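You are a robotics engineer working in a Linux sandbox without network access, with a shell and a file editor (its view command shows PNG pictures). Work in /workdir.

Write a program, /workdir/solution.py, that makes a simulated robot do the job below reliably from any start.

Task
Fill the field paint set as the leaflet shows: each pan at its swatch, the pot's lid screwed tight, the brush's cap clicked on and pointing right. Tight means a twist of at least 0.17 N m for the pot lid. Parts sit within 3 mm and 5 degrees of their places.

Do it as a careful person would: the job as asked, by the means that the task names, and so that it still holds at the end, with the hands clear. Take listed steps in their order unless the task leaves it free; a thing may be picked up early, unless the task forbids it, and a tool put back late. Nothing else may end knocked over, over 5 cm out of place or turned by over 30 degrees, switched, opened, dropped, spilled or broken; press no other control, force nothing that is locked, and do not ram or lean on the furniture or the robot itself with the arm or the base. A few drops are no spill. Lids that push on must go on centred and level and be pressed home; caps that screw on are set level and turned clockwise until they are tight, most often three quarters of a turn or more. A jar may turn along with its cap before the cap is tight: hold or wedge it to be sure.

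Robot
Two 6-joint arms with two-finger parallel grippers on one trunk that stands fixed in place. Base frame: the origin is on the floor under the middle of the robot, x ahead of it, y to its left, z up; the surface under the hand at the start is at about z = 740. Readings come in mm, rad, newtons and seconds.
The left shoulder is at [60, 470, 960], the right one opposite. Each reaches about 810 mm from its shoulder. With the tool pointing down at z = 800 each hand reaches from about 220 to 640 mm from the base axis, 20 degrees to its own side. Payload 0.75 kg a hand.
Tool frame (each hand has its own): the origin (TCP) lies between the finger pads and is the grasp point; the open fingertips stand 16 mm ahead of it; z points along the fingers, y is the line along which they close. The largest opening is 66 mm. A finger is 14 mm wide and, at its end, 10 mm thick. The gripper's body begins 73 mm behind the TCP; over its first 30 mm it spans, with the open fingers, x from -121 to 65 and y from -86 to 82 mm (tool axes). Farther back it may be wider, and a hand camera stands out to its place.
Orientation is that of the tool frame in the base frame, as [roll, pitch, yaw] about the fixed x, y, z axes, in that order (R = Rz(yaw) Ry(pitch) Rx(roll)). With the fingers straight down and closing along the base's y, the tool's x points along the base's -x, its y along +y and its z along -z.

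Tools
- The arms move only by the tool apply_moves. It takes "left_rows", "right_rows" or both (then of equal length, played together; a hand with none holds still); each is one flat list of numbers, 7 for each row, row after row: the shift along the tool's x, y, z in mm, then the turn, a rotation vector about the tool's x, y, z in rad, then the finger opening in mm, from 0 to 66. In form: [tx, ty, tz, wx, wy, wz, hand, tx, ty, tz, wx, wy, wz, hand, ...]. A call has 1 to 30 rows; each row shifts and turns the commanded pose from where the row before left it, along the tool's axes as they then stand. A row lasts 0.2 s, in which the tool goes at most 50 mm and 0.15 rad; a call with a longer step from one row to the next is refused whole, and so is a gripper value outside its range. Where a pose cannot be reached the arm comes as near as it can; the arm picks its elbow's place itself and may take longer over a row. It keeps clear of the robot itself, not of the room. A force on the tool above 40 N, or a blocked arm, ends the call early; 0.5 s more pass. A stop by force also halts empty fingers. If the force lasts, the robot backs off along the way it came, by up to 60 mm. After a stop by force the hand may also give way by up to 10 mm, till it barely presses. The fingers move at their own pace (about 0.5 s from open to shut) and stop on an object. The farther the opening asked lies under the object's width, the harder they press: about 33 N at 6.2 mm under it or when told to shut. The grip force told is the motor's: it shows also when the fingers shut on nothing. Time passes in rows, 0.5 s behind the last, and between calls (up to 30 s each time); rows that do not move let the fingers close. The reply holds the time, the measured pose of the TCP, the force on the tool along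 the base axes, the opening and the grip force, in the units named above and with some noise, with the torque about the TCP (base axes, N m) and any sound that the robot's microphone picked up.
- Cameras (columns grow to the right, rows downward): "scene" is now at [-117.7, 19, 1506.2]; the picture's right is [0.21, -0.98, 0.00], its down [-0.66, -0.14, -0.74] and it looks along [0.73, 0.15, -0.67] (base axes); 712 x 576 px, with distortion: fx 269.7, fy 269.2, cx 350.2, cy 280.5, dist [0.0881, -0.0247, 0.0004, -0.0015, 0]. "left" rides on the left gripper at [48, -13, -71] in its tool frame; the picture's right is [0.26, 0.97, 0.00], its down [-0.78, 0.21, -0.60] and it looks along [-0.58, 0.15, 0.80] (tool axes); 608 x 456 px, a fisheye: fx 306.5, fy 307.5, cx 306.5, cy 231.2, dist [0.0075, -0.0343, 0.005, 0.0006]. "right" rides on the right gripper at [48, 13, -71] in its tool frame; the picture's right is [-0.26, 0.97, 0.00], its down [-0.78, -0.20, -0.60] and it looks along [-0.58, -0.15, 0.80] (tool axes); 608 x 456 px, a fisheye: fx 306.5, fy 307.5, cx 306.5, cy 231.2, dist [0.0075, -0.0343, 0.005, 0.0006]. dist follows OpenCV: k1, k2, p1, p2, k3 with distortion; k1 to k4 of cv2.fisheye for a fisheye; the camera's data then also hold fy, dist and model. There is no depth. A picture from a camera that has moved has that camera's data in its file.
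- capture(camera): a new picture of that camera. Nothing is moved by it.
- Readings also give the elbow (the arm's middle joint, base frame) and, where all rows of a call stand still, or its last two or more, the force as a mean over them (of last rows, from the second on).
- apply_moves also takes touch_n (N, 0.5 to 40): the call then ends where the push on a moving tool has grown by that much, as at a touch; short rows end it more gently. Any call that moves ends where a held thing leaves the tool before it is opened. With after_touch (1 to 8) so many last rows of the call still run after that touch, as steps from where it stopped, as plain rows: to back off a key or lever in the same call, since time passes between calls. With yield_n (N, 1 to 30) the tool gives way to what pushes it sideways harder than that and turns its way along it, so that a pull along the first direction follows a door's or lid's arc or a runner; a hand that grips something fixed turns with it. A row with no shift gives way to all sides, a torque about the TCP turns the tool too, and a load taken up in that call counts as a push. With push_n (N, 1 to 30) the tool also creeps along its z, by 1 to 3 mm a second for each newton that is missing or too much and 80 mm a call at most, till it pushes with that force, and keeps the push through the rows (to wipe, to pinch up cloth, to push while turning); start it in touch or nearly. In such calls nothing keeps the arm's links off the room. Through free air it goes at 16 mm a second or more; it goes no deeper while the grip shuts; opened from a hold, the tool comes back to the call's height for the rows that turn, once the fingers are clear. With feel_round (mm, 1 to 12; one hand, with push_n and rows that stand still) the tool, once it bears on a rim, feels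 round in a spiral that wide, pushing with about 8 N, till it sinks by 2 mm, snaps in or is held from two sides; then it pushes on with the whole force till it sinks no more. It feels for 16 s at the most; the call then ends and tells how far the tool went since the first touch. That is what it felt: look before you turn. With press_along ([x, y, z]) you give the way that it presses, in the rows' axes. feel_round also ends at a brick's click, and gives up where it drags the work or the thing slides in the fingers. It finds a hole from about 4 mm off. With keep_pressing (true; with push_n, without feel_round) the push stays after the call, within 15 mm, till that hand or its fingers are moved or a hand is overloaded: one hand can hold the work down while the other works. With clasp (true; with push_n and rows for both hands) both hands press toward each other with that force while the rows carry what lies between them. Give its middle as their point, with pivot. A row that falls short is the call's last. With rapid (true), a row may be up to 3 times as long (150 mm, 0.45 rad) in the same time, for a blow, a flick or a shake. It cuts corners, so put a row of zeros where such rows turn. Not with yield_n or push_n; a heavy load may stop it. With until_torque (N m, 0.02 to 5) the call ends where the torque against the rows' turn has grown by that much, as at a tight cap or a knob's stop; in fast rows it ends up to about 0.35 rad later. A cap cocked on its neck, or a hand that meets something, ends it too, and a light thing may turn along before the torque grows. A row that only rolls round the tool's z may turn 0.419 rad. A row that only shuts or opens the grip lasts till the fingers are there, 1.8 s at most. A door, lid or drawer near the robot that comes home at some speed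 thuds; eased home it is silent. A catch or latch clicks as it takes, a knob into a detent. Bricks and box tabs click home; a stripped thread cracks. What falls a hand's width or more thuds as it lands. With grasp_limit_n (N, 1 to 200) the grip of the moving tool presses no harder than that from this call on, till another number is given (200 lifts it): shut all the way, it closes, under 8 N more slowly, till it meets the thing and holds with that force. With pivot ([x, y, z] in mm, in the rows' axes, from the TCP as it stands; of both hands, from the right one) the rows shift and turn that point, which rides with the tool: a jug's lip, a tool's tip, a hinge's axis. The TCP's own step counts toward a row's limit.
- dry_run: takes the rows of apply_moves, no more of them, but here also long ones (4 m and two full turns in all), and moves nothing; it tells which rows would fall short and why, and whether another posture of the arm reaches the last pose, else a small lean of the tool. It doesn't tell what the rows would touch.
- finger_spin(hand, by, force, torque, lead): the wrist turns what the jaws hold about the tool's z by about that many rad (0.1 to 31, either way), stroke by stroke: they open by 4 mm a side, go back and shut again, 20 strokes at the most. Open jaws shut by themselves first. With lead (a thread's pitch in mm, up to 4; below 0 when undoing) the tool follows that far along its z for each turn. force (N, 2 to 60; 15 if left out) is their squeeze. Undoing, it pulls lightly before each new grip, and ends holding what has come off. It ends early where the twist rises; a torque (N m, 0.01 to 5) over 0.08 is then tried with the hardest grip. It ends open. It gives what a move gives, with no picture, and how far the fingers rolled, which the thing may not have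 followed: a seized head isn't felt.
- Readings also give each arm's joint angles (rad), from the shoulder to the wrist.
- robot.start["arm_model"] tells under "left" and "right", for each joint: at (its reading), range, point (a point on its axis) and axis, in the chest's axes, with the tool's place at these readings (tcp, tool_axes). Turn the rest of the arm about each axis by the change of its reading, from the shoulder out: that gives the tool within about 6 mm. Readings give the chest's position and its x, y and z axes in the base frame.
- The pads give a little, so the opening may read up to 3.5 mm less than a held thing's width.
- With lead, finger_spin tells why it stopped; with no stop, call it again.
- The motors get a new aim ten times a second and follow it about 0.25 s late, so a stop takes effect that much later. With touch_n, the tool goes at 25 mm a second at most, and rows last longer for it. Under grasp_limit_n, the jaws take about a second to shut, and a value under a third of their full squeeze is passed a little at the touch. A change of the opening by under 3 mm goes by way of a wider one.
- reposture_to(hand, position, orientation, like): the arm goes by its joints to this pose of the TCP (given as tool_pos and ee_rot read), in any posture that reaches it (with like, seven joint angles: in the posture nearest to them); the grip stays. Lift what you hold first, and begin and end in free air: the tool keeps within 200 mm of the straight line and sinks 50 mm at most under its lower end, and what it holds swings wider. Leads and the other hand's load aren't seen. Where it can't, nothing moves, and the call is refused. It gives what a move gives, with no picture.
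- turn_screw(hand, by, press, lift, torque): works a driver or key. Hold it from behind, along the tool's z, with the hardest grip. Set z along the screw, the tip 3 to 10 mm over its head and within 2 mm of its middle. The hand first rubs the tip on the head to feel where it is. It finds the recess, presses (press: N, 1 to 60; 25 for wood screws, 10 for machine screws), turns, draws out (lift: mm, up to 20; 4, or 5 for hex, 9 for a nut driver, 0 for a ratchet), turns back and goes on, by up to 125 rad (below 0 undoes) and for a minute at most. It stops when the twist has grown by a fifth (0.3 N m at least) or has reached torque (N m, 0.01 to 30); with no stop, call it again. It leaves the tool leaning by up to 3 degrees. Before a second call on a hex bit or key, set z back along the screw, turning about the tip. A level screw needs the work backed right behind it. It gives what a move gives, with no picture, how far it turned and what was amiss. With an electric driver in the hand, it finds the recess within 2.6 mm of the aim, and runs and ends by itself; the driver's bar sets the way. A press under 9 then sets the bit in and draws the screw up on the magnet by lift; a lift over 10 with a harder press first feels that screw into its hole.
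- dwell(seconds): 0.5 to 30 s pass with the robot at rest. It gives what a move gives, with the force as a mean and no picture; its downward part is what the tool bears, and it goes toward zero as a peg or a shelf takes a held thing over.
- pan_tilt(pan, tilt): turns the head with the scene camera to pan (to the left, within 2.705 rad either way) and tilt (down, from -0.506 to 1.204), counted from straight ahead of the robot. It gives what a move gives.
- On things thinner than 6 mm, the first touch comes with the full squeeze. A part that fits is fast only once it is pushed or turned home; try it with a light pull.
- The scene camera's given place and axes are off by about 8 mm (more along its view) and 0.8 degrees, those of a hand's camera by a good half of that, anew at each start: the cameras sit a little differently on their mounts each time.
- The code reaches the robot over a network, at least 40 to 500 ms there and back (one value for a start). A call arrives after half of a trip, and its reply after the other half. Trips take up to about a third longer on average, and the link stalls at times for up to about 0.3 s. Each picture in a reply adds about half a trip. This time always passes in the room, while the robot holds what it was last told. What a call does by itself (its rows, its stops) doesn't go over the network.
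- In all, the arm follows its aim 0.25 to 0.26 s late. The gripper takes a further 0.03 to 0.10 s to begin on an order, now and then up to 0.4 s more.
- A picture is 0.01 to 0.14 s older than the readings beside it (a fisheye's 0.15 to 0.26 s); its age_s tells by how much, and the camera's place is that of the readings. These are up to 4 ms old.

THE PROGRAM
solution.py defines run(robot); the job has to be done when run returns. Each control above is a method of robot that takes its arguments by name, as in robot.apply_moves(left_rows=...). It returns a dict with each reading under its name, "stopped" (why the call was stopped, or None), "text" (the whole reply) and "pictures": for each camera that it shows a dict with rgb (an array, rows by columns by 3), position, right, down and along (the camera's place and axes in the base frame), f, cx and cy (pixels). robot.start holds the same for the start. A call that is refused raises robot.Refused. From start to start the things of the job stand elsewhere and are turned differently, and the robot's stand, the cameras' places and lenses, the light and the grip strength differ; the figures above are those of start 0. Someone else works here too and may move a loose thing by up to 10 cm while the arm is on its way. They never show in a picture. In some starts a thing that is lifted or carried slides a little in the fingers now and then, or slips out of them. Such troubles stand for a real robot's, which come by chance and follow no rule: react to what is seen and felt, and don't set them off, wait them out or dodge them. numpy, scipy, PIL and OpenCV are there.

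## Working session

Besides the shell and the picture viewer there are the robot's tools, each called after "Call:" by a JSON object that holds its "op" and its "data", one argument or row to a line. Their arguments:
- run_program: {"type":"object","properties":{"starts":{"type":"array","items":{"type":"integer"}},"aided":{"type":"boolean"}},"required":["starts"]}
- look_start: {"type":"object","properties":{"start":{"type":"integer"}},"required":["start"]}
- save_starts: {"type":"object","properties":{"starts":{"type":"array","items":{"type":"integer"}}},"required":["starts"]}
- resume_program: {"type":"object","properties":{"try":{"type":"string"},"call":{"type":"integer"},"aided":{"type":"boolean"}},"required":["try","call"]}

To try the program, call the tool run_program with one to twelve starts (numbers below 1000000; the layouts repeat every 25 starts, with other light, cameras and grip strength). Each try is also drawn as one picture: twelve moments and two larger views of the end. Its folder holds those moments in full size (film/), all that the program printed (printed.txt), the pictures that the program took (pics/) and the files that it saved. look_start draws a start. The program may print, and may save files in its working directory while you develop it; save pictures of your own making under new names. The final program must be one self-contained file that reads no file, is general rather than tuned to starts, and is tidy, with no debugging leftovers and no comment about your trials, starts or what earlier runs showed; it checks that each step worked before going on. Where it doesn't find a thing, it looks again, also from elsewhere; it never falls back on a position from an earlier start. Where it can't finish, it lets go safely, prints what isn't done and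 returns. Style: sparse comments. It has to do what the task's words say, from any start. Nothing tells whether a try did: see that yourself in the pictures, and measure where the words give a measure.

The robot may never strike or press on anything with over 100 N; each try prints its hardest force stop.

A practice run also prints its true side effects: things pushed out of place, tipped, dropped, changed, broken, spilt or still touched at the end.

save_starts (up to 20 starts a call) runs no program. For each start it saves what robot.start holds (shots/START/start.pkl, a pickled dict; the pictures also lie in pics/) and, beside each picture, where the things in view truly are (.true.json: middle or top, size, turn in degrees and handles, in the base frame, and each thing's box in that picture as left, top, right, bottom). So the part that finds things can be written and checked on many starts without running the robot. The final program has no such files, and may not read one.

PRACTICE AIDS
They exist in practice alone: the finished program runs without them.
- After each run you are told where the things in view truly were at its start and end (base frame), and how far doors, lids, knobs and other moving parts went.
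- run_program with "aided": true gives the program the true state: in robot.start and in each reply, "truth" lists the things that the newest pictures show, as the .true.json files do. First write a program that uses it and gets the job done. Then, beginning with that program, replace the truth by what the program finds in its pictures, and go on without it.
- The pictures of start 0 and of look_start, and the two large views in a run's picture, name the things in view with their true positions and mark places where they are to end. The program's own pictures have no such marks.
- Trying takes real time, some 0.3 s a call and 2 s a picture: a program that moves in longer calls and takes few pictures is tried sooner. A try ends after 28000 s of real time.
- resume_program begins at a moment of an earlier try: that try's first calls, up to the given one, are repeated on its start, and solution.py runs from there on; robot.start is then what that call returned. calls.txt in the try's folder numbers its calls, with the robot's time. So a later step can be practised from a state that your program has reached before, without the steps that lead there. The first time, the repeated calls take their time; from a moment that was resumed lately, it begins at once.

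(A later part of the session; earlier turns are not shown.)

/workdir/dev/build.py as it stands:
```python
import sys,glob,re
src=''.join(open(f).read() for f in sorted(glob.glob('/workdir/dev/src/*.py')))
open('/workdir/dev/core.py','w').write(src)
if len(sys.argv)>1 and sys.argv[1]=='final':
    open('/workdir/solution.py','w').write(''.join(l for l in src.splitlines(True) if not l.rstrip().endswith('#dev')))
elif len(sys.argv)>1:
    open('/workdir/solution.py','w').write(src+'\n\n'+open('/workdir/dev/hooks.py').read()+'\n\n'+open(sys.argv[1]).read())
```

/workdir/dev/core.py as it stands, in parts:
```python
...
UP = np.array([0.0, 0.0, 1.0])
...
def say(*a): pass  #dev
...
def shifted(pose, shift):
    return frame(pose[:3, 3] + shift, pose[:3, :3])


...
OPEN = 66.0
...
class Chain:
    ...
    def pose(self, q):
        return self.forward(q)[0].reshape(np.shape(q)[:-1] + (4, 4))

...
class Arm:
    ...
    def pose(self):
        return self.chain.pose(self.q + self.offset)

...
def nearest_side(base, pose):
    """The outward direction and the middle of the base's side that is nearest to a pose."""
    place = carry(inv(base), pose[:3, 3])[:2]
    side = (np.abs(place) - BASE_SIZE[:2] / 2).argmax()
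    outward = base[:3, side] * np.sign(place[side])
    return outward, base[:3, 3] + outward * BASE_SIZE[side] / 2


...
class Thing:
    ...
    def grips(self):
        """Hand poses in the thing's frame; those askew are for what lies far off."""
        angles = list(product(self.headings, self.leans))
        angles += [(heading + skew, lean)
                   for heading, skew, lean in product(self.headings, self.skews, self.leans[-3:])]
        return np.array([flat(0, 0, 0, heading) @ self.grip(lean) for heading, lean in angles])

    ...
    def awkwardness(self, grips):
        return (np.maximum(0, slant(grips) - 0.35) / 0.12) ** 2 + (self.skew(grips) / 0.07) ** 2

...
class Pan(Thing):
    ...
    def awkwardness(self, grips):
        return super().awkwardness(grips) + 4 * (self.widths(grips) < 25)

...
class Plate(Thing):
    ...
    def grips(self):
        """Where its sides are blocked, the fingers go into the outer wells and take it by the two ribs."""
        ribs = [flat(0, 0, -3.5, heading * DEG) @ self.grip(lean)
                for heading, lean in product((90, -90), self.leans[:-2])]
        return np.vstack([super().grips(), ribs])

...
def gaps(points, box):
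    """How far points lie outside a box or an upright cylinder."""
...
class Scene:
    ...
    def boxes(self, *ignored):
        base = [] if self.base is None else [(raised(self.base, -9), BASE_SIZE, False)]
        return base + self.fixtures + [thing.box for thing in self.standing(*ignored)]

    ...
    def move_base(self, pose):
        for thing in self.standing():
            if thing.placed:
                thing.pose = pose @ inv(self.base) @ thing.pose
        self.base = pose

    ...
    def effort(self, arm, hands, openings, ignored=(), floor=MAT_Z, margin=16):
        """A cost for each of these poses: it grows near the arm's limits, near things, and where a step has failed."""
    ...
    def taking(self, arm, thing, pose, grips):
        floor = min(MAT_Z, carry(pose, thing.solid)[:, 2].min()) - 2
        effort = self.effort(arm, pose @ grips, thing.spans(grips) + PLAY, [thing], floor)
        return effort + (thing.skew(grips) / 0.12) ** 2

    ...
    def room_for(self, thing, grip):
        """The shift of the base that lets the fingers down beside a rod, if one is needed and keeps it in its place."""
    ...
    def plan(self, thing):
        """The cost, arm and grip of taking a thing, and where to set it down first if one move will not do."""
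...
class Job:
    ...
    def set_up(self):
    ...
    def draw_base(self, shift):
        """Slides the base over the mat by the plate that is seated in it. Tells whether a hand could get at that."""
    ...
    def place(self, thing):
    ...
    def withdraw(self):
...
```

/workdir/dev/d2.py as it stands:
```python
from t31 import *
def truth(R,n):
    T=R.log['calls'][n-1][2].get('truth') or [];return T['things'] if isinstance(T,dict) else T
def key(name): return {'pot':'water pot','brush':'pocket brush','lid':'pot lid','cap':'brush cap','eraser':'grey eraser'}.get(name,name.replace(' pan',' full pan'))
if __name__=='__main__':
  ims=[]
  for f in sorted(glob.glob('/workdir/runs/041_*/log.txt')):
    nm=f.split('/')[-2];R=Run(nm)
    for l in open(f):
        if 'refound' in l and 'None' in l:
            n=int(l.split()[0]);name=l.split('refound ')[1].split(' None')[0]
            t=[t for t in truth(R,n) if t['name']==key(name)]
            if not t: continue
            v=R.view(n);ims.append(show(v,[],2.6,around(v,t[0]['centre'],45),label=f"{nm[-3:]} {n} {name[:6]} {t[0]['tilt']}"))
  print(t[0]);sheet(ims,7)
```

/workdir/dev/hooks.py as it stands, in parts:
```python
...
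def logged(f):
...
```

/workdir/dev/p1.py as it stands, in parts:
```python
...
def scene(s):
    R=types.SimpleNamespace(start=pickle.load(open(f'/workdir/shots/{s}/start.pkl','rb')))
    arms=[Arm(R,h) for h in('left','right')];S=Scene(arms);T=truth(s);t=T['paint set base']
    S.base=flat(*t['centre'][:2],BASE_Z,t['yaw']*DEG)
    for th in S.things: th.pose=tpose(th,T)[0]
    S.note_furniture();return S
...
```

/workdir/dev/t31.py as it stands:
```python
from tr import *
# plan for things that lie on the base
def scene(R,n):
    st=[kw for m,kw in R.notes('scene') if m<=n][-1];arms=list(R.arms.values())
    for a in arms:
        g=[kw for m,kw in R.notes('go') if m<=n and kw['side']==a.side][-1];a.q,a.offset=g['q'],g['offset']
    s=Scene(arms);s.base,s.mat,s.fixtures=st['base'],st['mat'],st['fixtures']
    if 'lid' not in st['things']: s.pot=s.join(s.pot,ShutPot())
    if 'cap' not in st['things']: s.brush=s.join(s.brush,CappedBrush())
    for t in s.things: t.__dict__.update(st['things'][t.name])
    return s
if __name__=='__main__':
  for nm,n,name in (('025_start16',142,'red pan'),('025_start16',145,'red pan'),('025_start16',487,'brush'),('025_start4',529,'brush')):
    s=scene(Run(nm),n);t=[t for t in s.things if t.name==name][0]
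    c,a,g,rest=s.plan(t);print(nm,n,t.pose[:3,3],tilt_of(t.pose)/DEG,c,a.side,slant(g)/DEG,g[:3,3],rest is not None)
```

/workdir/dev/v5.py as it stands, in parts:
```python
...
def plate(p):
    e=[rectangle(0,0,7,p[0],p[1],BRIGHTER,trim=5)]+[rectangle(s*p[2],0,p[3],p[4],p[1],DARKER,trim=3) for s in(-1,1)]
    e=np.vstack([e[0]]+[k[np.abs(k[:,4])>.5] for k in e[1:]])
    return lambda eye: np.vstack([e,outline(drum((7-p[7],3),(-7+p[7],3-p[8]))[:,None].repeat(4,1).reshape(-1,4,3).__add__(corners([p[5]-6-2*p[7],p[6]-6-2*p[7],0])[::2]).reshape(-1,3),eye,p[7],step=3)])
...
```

```bash
cd /workdir/dev; export OMP_NUM_THREADS=1 OPENBLAS_NUM_THREADS=1; cat > z6.py <<'E'
from d2 import *
import re
for nm in ('050_start432','050_start427','050_start428','050_start431'):
    R=Run(nm); n=[int(l.split()[0]) for l in open(f'/workdir/runs/{nm}/log.txt') if '== brush' in l][0]
    s=scene(R,n); s.first_base=scene(R,40).base
    for t in (s.plate,): t.placed=True
    out=[]
    base=s.base
    for push in (0,10,16,22,28):
        s.move_base(shifted(base,nearest_side(base,s.brush.pose)[0]*push))
        gap=gaps(s.brush.pose[:3,3],s.boxes()[0])-6
        c,a,g,rest=s.plan(s.brush); sh=s.room_for(s.brush,g); cost=None
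        if sh is not None:
            p=s.plate; G=s.grips(p)
            cost=round(min((s.taking(a,p,p.pose,G)+p.awkwardness(G)+s.effort(a,shifted(p.pose,sh+UP*30)@G,OPEN)).min() for a in s.arms),1)
        out.append(f'gap {gap:.0f} plan {c:.0f} draw {cost}')
    print(nm,out)
E
timeout 100 python3 z6.py
cat > x26.py <<'EOF'
_s=Job.seek
def seek(self,*a,n=[0]):
    n[0]+=1
    if n[0]>4: raise RuntimeError('too many seeks')
    return _s(self,*a)
Job.seek=seek
def run(robot):
    job=Job(robot); job.set_up(); s=job.scene
    job.place(s.plate)
    for _ in range(2):
        gap=gaps(s.brush.pose[:3,3],s.boxes()[0])-6
        say('GAP',gap)
        job.draw_base(nearest_side(s.base,s.brush.pose)[0]*min(28,gap))
    say('GAP',gaps(s.brush.pose[:3,3],s.boxes()[0])-6)
    print(job.place(s.brush),s.brush.trouble,s.plate.placed)
    job.withdraw()
run=logged(run)
EOF
python3 build.py x26.py
```

```text
050_start432 ['gap 29 plan 3 draw None', 'gap 19 plan 4 draw None', 'gap 13 plan 87 draw 2.0', 'gap 7 plan 868 draw 2.0', 'gap 1 plan 1401 draw 2.0']
050_start427 ['gap 32 plan 5 draw None', 'gap 22 plan 5 draw None', 'gap 16 plan 10 draw None', 'gap 10 plan 309 draw 1.9', 'gap 4 plan 1226 draw 1.8']
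050_start428 ['gap 27 plan 3 draw None', 'gap 17 plan 7 draw None', 'gap 11 plan 195 draw 1.7', 'gap 5 plan 1116 draw 1.7', 'gap -1 plan 1274 draw 1.7']
050_start431 ['gap 28 plan 4 draw None', 'gap 18 plan 6 draw None', 'gap 12 plan 138 draw 2.2', 'gap 6 plan 730 draw 2.2', 'gap -0 plan 857 draw 2.2']
```

Call:
{"op": "run_program", "data": {
  "starts": [302,307,320],
  "aided": true
}}

```text
start 302: the program ran to its end; ended at 260 s after 120 calls; force stops 0; side effects: none; picture: runs/051_start302/film.png
truly, at the start (base frame, mm): paint set base middle [391.0, -69.0, 760.0], turned -92.0 degrees; yellow full pan middle [607.0, -36.0, 757.0], turned 123.0 degrees; orange full pan middle [519.0, -125.0, 757.0], turned -83.0 degrees; red full pan middle [585.0, 55.0, 757.0], turned -14.0 degrees; pink full pan middle [518.0, -224.0, 757.0], turned 91.0 degrees; purple full pan middle [521.0, -73.0, 757.0], turned -106.0 degrees; blue full pan middle [610.0, -208.0, 757.0], turned 140.0 degrees; teal full pan middle [524.0, 31.0, 757.0], turned -83.0 degrees; green full pan middle [544.0, -162.0, 757.0], turned 78.0 degrees; brown full pan middle [522.0, -21.0, 757.0], turned -88.0 degrees; mixing plate middle [508.0, 234.0, 754.0], turned 131.0 degrees; grey eraser middle [539.0, -351.0, 758.0], turned 147.0 degrees; water pot middle [290.0, -306.0, 771.0], turned 116.0 degrees; pocket brush middle [384.0, 91.0, 765.0], turned -92.0 degrees; pot lid middle [435.0, -241.0, 757.0], turned 49.0 degrees; brush cap middle [381.0, 156.0, 765.0], turned -92.0 degrees
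truly, at the end (base frame, mm): paint set base middle [386.0, -49.0, 760.0], turned -93.0 degrees; yellow full pan middle [607.0, -37.0, 757.0], turned 123.0 degrees; orange full pan middle [519.0, -126.0, 757.0], turned -83.0 degrees; red full pan middle [585.0, 55.0, 757.0], turned -14.0 degrees; pink full pan middle [518.0, -225.0, 757.0], turned 91.0 degrees; purple full pan middle [521.0, -74.0, 757.0], turned -106.0 degrees; blue full pan middle [610.0, -208.0, 757.0], turned 140.0 degrees; teal full pan middle [524.0, 30.0, 757.0], turned -83.0 degrees; green full pan middle [545.0, -163.0, 757.0], turned 78.0 degrees; brown full pan middle [522.0, -22.0, 757.0], turned -88.0 degrees; mixing plate middle [361.0, 9.0, 771.0], turned 87.0 degrees; grey eraser middle [539.0, -351.0, 758.0], turned 147.0 degrees; water pot middle [290.0, -307.0, 771.0], turned 116.0 degrees; pocket brush middle [313.0, -90.0, 770.0], turned 177.0 degrees; pot lid middle [435.0, -242.0, 757.0], turned 49.0 degrees; brush cap middle [381.0, 156.0, 765.0], turned -92.0 degrees
True None True

start 307: the program ran to its end; ended at 327 s after 132 calls; force stops 0; side effects: none; picture: runs/051_start307/film.png
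truly, at the start (base frame, mm): paint set base middle [371.0, -6.0, 760.0], turned -89.0 degrees; yellow full pan middle [565.0, 23.0, 757.0], turned -80.0 degrees; orange full pan middle [487.0, -87.0, 757.0], turned 173.0 degrees; red full pan middle [576.0, 82.0, 757.0], turned 168.0 degrees; pink full pan middle [516.0, -153.0, 757.0], turned 24.0 degrees; purple full pan middle [501.0, -4.0, 757.0], turned -103.0 degrees; blue full pan middle [582.0, -110.0, 757.0], turned 57.0 degrees; teal full pan middle [489.0, 94.0, 757.0], turned 148.0 degrees; green full pan middle [566.0, -29.0, 757.0], turned -85.0 degrees; brown full pan middle [500.0, 48.0, 757.0], turned -85.0 degrees; mixing plate middle [538.0, 240.0, 758.0], turned 12.0 degrees; grey eraser middle [557.0, -256.0, 758.0], turned 171.0 degrees; water pot middle [310.0, -183.0, 771.0], turned 129.0 degrees; pocket brush middle [356.0, 153.0, 765.0], turned -89.0 degrees; pot lid middle [437.0, -253.0, 757.0], turned -133.0 degrees; brush cap middle [349.0, 217.0, 765.0], turned -89.0 degrees
truly, at the end (base frame, mm): paint set base middle [372.0, 12.0, 760.0], turned -90.0 degrees; yellow full pan middle [565.0, 23.0, 757.0], turned -80.0 degrees; orange full pan middle [487.0, -88.0, 757.0], turned 173.0 degrees; red full pan middle [576.0, 82.0, 757.0], turned 168.0 degrees; pink full pan middle [516.0, -153.0, 757.0], turned 24.0 degrees; purple full pan middle [501.0, -4.0, 757.0], turned -103.0 degrees; blue full pan middle [582.0, -110.0, 757.0], turned 57.0 degrees; teal full pan middle [489.0, 94.0, 757.0], turned 148.0 degrees; green full pan middle [566.0, -29.0, 757.0], turned -85.0 degrees; brown full pan middle [500.0, 48.0, 757.0], turned -85.0 degrees; mixing plate middle [343.0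, 69.0, 771.0], turned -90.0 degrees; grey eraser middle [557.0, -256.0, 758.0], turned 171.0 degrees; water pot middle [310.0, -183.0, 771.0], turned 129.0 degrees; pocket brush middle [301.0, -31.0, 770.0], turned -179.0 degrees; pot lid middle [437.0, -253.0, 757.0], turned -133.0 degrees; brush cap middle [349.0, 217.0, 765.0], turned -89.0 degrees
True None True

start 320: the program ran to its end; ended at 239 s after 111 calls; force stops 0; side effects: none; picture: runs/051_start320/film.png
truly, at the start (base frame, mm): paint set base middle [342.0, 22.0, 760.0], turned -89.0 degrees; yellow full pan middle [536.0, 50.0, 757.0], turned -80.0 degrees; orange full pan middle [461.0, -42.0, 757.0], turned -155.0 degrees; red full pan middle [536.0, 102.0, 757.0], turned -103.0 degrees; pink full pan middle [522.0, -120.0, 757.0], turned 63.0 degrees; purple full pan middle [454.0, 20.0, 757.0], turned 23.0 degrees; blue full pan middle [538.0, -54.0, 757.0], turned -103.0 degrees; teal full pan middle [471.0, 128.0, 757.0], turned -80.0 degrees; green full pan middle [537.0, -2.0, 757.0], turned -85.0 degrees; brown full pan middle [471.0, 76.0, 757.0], turned -85.0 degrees; mixing plate middle [417.0, 289.0, 758.0], turned 143.0 degrees; grey eraser middle [419.0, -265.0, 755.0], turned -26.0 degrees; water pot middle [323.0, -146.0, 771.0], turned 14.0 degrees; pocket brush middle [328.0, 181.0, 765.0], turned -89.0 degrees; pot lid middle [414.0, -141.0, 757.0], turned -83.0 degrees; brush cap middle [321.0, 246.0, 765.0], turned -89.0 degrees
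truly, at the end (base frame, mm): paint set base middle [342.0, 41.0, 760.0], turned -89.0 degrees; yellow full pan middle [536.0, 50.0, 757.0], turned -80.0 degrees; orange full pan middle [461.0, -42.0, 757.0], turned -155.0 degrees; red full pan middle [536.0, 102.0, 757.0], turned -103.0 degrees; pink full pan middle [522.0, -120.0, 757.0], turned 63.0 degrees; purple full pan middle [454.0, 20.0, 757.0], turned 23.0 degrees; blue full pan middle [538.0, -54.0, 757.0], turned -103.0 degrees; teal full pan middle [471.0, 127.0, 757.0], turned -80.0 degrees; green full pan middle [537.0, -2.0, 757.0], turned -85.0 degrees; brown full pan middle [471.0, 75.0, 757.0], turned -85.0 degrees; mixing plate middle [314.0, 98.0, 771.0], turned 90.0 degrees; grey eraser middle [419.0, -265.0, 755.0], turned -26.0 degrees; water pot middle [323.0, -146.0, 771.0], turned 14.0 degrees; pocket brush middle [273.0, -1.0, 770.0], turned -179.0 degrees; pot lid middle [414.0, -141.0, 757.0], turned -83.0 degrees; brush cap middle [321.0, 246.0, 765.0], turned -89.0 degrees
True None True
```

```bash
cd /workdir/dev; python3 build.py final; python3 lint.py; cp ../solution.py final_052.py; rm -rf src_052; cp -r src src_052; for d in ../runs/051_*; do echo == $d; awk '/GAP/{f=1} f' $d/log.txt | grep -E "GAP|draw|TROUBLE|==|plan|sits|STOP|Error" | cut -c1-150; done; diff final_048.py final_052.py
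```

```text
unused ['album', '_', 'run']
undefined []
calibrate {'album'}
long []
2350 lines
== ../runs/051_start302
 61  144s GAP 39.56
 61  144s   draw [ 0.76 27.99 -0.1 ] left 1.80 7.55 48.0
 63  146s   sits mixing plate [-0.28 -0.11  0.07] [-0.48 -0.13 -0.29] 0.99 1.00 63
 69  153s     drawn [-1.35  7.15  2.02] [ 3.9 -7.5 -0.2] base [388.0, -60.0, 760.0] y-93 t0
 70  156s     drawn [-1.5  15.52  1.47] [ 2.6 -6.3 -1.5] base [387.0, -52.0, 760.0] y-93 t0
 71  160s     drawn [-1.6  23.87  1.17] [ 3.8 -7.  -1.2] base [387.0, -44.0, 760.0] y-93 t0
 75  164s   sits mixing plate [-0.16 -0.09 -0.17] [-0.18 -0.44  0.14] 0.96 1.00 75
 75  164s GAP 15.83
 75  164s   draw [ 0.77 15.81 -0.04] left 1.62 0.61 48.0
 77  166s   sits mixing plate [-0.16 -0.11 -0.13] [-0.28 -0.25  0.19] 0.99 1.00 77
 81  171s     drawn [-0.92  2.78  1.03] [ 3.7 -6.8 -1.6] base [386.0, -41.0, 760.0] y-93 t0
 82  174s     drawn [-1.07  6.74  1.83] [ 2.7 -6.7 -1.4] base [385.0, -37.0, 760.0] y-94 t0
 83  176s     drawn [-1.4  10.31  1.63] [ 2.5 -7.9 -2.1] base [384.0, -34.0, 760.0] y-94 t0
 87  181s   sits mixing plate [-0.25 -0.12 -0.05] [-0.27 -0.3   0.01] 0.98 1.00 87
 87  181s GAP 5.68
 87  181s == brush
 87  181s   draw [ -1.2  -19.96   0.09] left 1.53 0.61 48.0
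 89  183s   sits mixing plate [-0.21 -0.07 -0.11] [-0.45 -0.31 -0.  ] 0.99 1.00 89
 96  191s     drawn [ 1.01 -4.71 -0.01] [-3.9  9.   3.6] base [385.0, -37.0, 760.0] y-93 t0
 97  195s     drawn [  1.4  -10.55   0.07] [-3.5  9.4  3.2] base [386.0, -43.0, 760.0] y-93 t0
 98  198s     drawn [  1.25 -16.73   0.16] [-5.2  8.7  4.8] base [386.0, -49.0, 760.0] y-93 t0
102  202s   sits mixing plate [ 0.69  0.61 -0.09] [-0.33 -0.29 -0.1 ] 0.98 1.00 102
102  203s   plan brush left 4.17 lean 8.00 skew 0.00 None
104  206s   plan brush left 1.84 lean 8.00 skew 0.00 None
117  221s   sits brush [7.33 0.13 0.18] [-0.15  1.32 -0.03] 0.88 1.00 117
== ../runs/051_start307
 76  180s GAP 40.96
 76  180s   draw [-0.73 27.99  0.07] left 1.51 0.20 48.0
 78  182s   sits mixing plate [0.36 0.43 0.15] [-0.35 -0.25 -0.26] 0.98 1.00 78
 82  188s     drawn [-1.27  6.01  1.61] [ 2.4 -6.2 -2.8] base [372.0, -4.0, 760.0] y-89 t0
 83  192s     drawn [-2.28 14.57  1.17] [ 1.7 -4.6 -2.1] base [371.0, 5.0, 760.0] y-90 t0
 84  195s     drawn [-2.4  24.03  0.24] [ 2.2 -6.2 -1.3] base [371.0, 14.0, 760.0] y-90 t0
 88  199s   sits mixing plate [-0.21 -0.14  0.02] [-0.23 -0.3   0.43] 0.97 1.00 88
 88  199s GAP 17.39
 88  199s   draw [-0.17 17.39  0.05] left 1.55 0.14 48.0
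 90  201s   sits mixing plate [-0.24 -0.15  0.09] [-0.52 -0.53  0.34] 0.99 1.00 90
 94  207s     drawn [-1.13  1.46  0.63] [ 2.2 -5.3 -2. ] base [370.0, 16.0, 760.0] y-90 t0
 95  210s     drawn [-1.12  7.1   1.39] [ 1.8 -5.6 -2.4] base [369.0, 21.0, 760.0] y-90 t0
 96  213s     drawn [-1.05 12.21  1.24] [ 1.8 -6.3 -1.5] base [369.0, 26.0, 760.0] y-91 t0
100  217s   sits mixing plate [-0.27 -0.07  0.11] [-0.26 -0.41  0.08] 0.98 1.00 100
100  217s GAP 4.87
100  217s == brush
100  217s   draw [ -0.02 -20.    -0.08] left 1.46 0.19 48.0
102  219s   sits mixing plate [-0.27 -0.03  0.1 ] [-0.43 -0.32  0.14] 0.98 1.00 102
106  225s     drawn [ 1.23 -3.97 -0.14] [-4.3  8.   3.3] base [370.0, 24.0, 760.0] y-90 t0
107  229s     drawn [  1.92 -10.66   0.09] [-3.7  9.   3.6] base [371.0, 17.0, 760.0] y-90 t0
108  233s     drawn [  2.3  -16.25   0.21] [-3.4  8.1  2.6] base [372.0, 12.0, 760.0] y-90 t0
112  237s   sits mixing plate [0.48 0.04 0.1 ] [-0.47 -0.29 -0.09] 0.99 1.00 112
112  238s   plan brush left 3.68 lean 0.00 skew 0.00 None
114  241s   plan brush left 1.14 lean 0.00 skew 0.00 None
129  260s   sits brush [ 4.78 -0.39  0.16] [ 0.04  0.44 -0.24] 0.74 1.00 129
== ../runs/051_start320
 54  123s GAP 43.18
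 54  123s   draw [-0.65 27.99  0.11] left 1.55 0.08 48.0
 56  125s   sits mixing plate [0.51 0.55 0.03] [-0.19 -0.29 -0.11] 0.97 1.00 56
 60  130s     drawn [-1.22  6.35  2.02] [ 2.8 -6.  -1.2] base [343.0, 25.0, 760.0] y-90 t0
 61  133s     drawn [-1.73 15.38  1.26] [ 2.6 -6.  -0.1] base [342.0, 34.0, 760.0] y-90 t0
 62  137s     drawn [-1.08 22.6   1.29] [ 2.2 -6.4 -0.9] base [342.0, 41.0, 760.0] y-90 t0
 66  140s   sits mixing plate [-0.36 -0.08  0.06] [-0.28 -0.3   0.11] 0.97 1.00 66
 66  140s GAP 21.41
 66  140s   draw [-0.2  21.41  0.08] left 1.53 0.10 48.0
 68  142s   sits mixing plate [-0.29 -0.09  0.05] [-0.33 -0.25  0.14] 0.99 1.00 68
 72  147s     drawn [-0.62  3.15  0.85] [ 1.7 -6.4 -2.8] base [341.0, 44.0, 760.0] y-90 t0
 73  150s     drawn [ 0.13 11.24  0.89] [ 1.6 -6.3 -2.7] base [341.0, 53.0, 760.0] y-91 t0
 74  153s     drawn [-0.48 15.84  1.33] [ 1.7 -7.3 -1.6] base [340.0, 57.0, 760.0] y-91 t0
 78  156s   sits mixing plate [-0.27 -0.22  0.02] [-0.31 -0.28  0.29] 0.95 1.00 78
 78  156s GAP 5.00
 78  156s == brush
 78  156s   draw [  0.05 -20.    -0.1 ] left 1.57 0.11 48.0
 80  158s   sits mixing plate [-0.23 -0.22  0.02] [-0.26 -0.31  0.33] 0.96 1.00 80
 84  167s     drawn [ 1.46 -4.92  0.04] [-0.6  7.2  5.6] base [341.0, 53.0, 760.0] y-90 t0
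 85  170s     drawn [  1.91 -11.44  -0.11] [-1.5  6.8  2.6] base [342.0, 47.0, 760.0] y-90 t0
 86  174s     drawn [  1.83 -17.35  -0.06] [-3.   7.4  2.9] base [342.0, 41.0, 760.0] y-89 t0
 90  177s   sits mixing plate [ 0.73  0.65 -0.03] [-0.2  -0.3  -0.09] 0.98 1.00 90
 90  178s   plan brush left 3.52 lean 0.00 skew 0.00 None
 92  181s   plan brush left 1.35 lean 0.00 skew 0.00 None
108  199s   sits brush [4.22 0.71 0.11] [-0.18  0.52 -0.1 ] 0.87 1.00 108
612a613,620
> def nearest_side(base, pose):
>     """The outward direction and the middle of the base's side that is nearest to a pose."""
>     place = carry(inv(base), pose[:3, 3])[:2]
>     side = (np.abs(place) - BASE_SIZE[:2] / 2).argmax()
>     outward = base[:3, side] * np.sign(place[side])
>     return outward, base[:3, 3] + outward * BASE_SIZE[side] / 2
> 
> 
1006,1009c1014,1015
<         place = carry(inv(base), guess[:3, 3])[:2]
<         side = (np.abs(place) - BASE_SIZE[:2] / 2).argmax()
<         outward = base[:3, side] * np.sign(place[side])
<         edge, along = base[:3, 3] + outward * BASE_SIZE[side] / 2, np.cross(UP, outward)
---
>         outward, edge = nearest_side(base, guess)
>         along = np.cross(UP, outward)
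1456c1462
<         self.base = self.mat = None
---
>         self.base = self.first_base = self.mat = None
1489c1495
<         self.mat = cv2.convexHull(points[:, :2].astype(np.float32))
---
>         self.first_base, self.mat = self.base, cv2.convexHull(points[:, :2].astype(np.float32))
1584a1591,1600
>     def room_for(self, thing, grip):
>         """The shift of the base that lets the fingers down beside a rod, if one is needed and keeps it in its place."""
>         if not (isinstance(thing, Rod) and self.plate.placed) or on_base(self.base, thing.pose):
>             return None
>         fingers = hand_points((thing.pose @ grip)[None], thing.spans(grip) + PLAY)
>         hemmed_in = gaps(fingers, self.boxes()[0]).min() < 0.5 + 3 * bool(self.shunned)
>         shift = -20 * nearest_side(self.base, thing.pose)[0]
>         astray = [apart(base, self.first_base) for base in (self.base, shifted(self.base, shift))]
>         return shift if hemmed_in and astray[1] < max(42, astray[0]) else None
> 
1827a1844,1846
>             shift = scene.room_for(thing, grip)
>             if shift is not None and self.draw_base(shift):
>                 continue
1844c1863,1886
<     def take(self, arm, thing, grip):
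---
>     def draw_base(self, shift):
>         """Slides the base over the mat by the plate that is seated in it. Tells whether a hand could get at that."""
>         scene, plate = self.scene, self.scene.plate
>         grips = scene.grips(plate)
>         costs = np.array([scene.taking(arm, plate, plate.pose, grips) + plate.awkwardness(grips)
>                           + scene.effort(arm, shifted(plate.pose, shift + UP * 30) @ grips, OPEN) for arm in self.arms])
>         if costs.min() > HOPELESS:
>             return False
>         arm, grip = self.arms[costs.min(1).argmin()], grips[costs.min(0).argmin()]
>         arm.opening = OPEN
>         self.travel(arm, raised(plate.pose @ grip, HOVER))
>         if self.inspect(arm, plate):
>             self.seize(arm, plate, grip)
>             start, press = arm.pose, 1.0
>             for share in (0.35, 0.7, 1):
>                 self.move(arm, shifted(start, share * shift - UP * press), pace=2, touching=True)
>                 press += max(0, arm.pose[2, 3] - start[2, 3] - 1)
>             scene.move_base(shifted(scene.base, (arm.pose - start)[:3, 3] * (1, 1, 0)))
>             self.release(arm)
>             self.inspect(arm, plate)
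>         self.place(plate)
>         return True
> 
>     def seize(self, arm, thing, grip):
1856a1899,1902
>         arm.load, thing.held, thing.placed = thing, thing.squared(inv(arm.pose) @ thing.pose), False
> 
>     def take(self, arm, thing, grip):
>         self.seize(arm, thing, grip)
1858d1903
<         arm.load, thing.held, thing.placed = thing, thing.squared(found), False
2166c2211,2212
<         for _ in range(3 * (rest is None and (thing is not scene.cap or scene.brush.placed))):
---
>         going_in = rest is None and (thing is not scene.cap or scene.brush.placed)
>         for _ in range(3 * going_in):
2169d2214
<                 thing.misses[arm.side] += 1
2175a2221
>         thing.misses[arm.side] += going_in
```

```bash
cd /workdir; cmp solution.py dev/final_052.py && echo same; wc solution.py; cat dev/m44.py
```

```text
same
  2349  13375 111671 solution.py
import numpy as np,sys
R={
404:"353 -93 95|328 -187 770 95|325 -164 770 95|323 -141 770 -85|321 -118 770 95|319 -95 770 96|317 -73 770 95|314 -50 770 95|312 -27 770 -85|310 -4 770 -85|386 -147 771 95|379 -73 771 -84|373 -14 784 -148|420 -49 770 5|373 -14 800 -15|417 -9 770 5",
409:"342 -65 -87|372 29 770 -87|373 5 770 93|374 -18 770 -87|375 -41 770 -87|377 -64 770 -87|377 -86 770 -87|378 -109 770 -87|379 -132 770 -87|381 -155 770 -87|311 -9 771 -87|315 -84 771 92|318 -142 784 -46|273 -106 770 -177|318 -142 800 2|275 -145 770 -177",
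410:"386 -15 -87|415 78 770 -87|417 55 770 -87|418 32 770 93|419 9 770 -87|421 -14 770 -87|422 -36 770 -87|423 -59 770 -87|424 -82 770 -87|425 -105 770 -88|355 42 771 -87|359 -33 771 93|362 -92 784 -85|318 -57 770 -177|362 -92 800 -177|320 -96 770 -177",
411:"390 -1 -90|423 91 770 -90|423 68 770 90|423 45 770 -90|424 22 770 90|423 -1 770 -90|424 -24 770 -89|424 -47 770 -90|424 -70 770 90|424 -93 770 -90|361 57 771 90|362 -19 771 -89|362 -77 784 160|319 -39 770 -179|362 -77 800 -78|320 -79 770 -179",
412:"338 -51 -89|370 41 770 -89|371 18 770 -89|371 -5 770 91|372 -27 770 91|372 -50 770 -89|373 -73 770 -88|373 -96 770 -89|374 -120 770 -89|375 -142 770 -89|309 6 771 -89|311 -68 771 91|312 -129 784 -103|268 -90 770 -179|312 -129 800 30|269 -129 770 -179",
413:"342 -57 -87|372 36 770 -87|373 13 770 -87|374 -10 770 -87|375 -33 770 -88|376 -56 770 -87|377 -78 770 93|378 -101 770 -87|379 -124 770 -87|380 -147 770 -87|311 -1 771 -87|315 -76 771 93|318 -135 784 -21|273 -98 770 -177|318 -135 800 -17|275 -137 770 -177",
414:"374 4 -91|410 95 770 89|410 72 770 -91|409 49 770 -91|409 26 770 -91|408 3 770 -91|408 -20 770 89|407 -43 770 -91|406 -66 770 89|406 -89 770 -91|347 63 771 89|346 -13 771 -90|344 -72 784 -117|303 -32 770 179|344 -72 800 78|302 -71 770 179",
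415:"394 -27 -91|430 64 770 -91|429 41 770 -91|429 18 770 -91|428 -5 770 -91|428 -28 770 -91|427 -50 770 -91|427 -74 770 -91|427 -96 770 89|427 -120 770 -91|367 32 771 89|365 -43 771 89|366 -103 784 74|322 -63 770 179|366 -103 800 156|321 -103 770 179",
416:"385 -4 -88|416 90 770 92|417 67 770 -88|417 44 770 92|419 21 770 -88|420 -2 770 -88|421 -25 770 92|421 -48 770 -88|422 -71 770 -88|423 -94 770 -88|355 53 771 92|358 -22 771 92|360 -81 784 -21|316 -44 770 -178|360 -81 800 -163|318 -83 770 -178",
417:"384 -5 -88|415 88 770 -88|416 65 770 -88|416 42 770 92|417 19 770 92|418 -4 770 -88|419 -27 770 92|420 -50 770 -88|420 -73 770 -88|422 -96 770 -88|354 52 771 -88|356 -23 771 -88|359 -81 784 120|315 -45 770 -178|359 -81 800 -57|316 -84 770 -178",
418:"393 -3 -92|429 87 770 -91|429 64 770 88|428 41 770 -92|427 18 770 88|427 -4 770 -92|426 -27 770 -92|425 -50 770 -92|425 -74 770 -92|424 -96 770 -91|367 56 771 -91|364 -20 771 -91|363 -79 784 -43|321 -39 770 179|363 -79 800 72|320 -78 770 179",
424:"386 45 -88|417 138 770 92|418 115 770 -88|419 92 770 92|419 69 770 -88|420 46 770 -88|421 23 770 -88|421 0 770 -88|422 -23 770 92|423 -46 770 -88|356 102 771 92|358 27 771 92|361 -33 784 88|317 5 770 -178|361 -33 800 -109|318 -35 770 -178",
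}
exec(open('m38.py').read().split('}\n')[-1])
```

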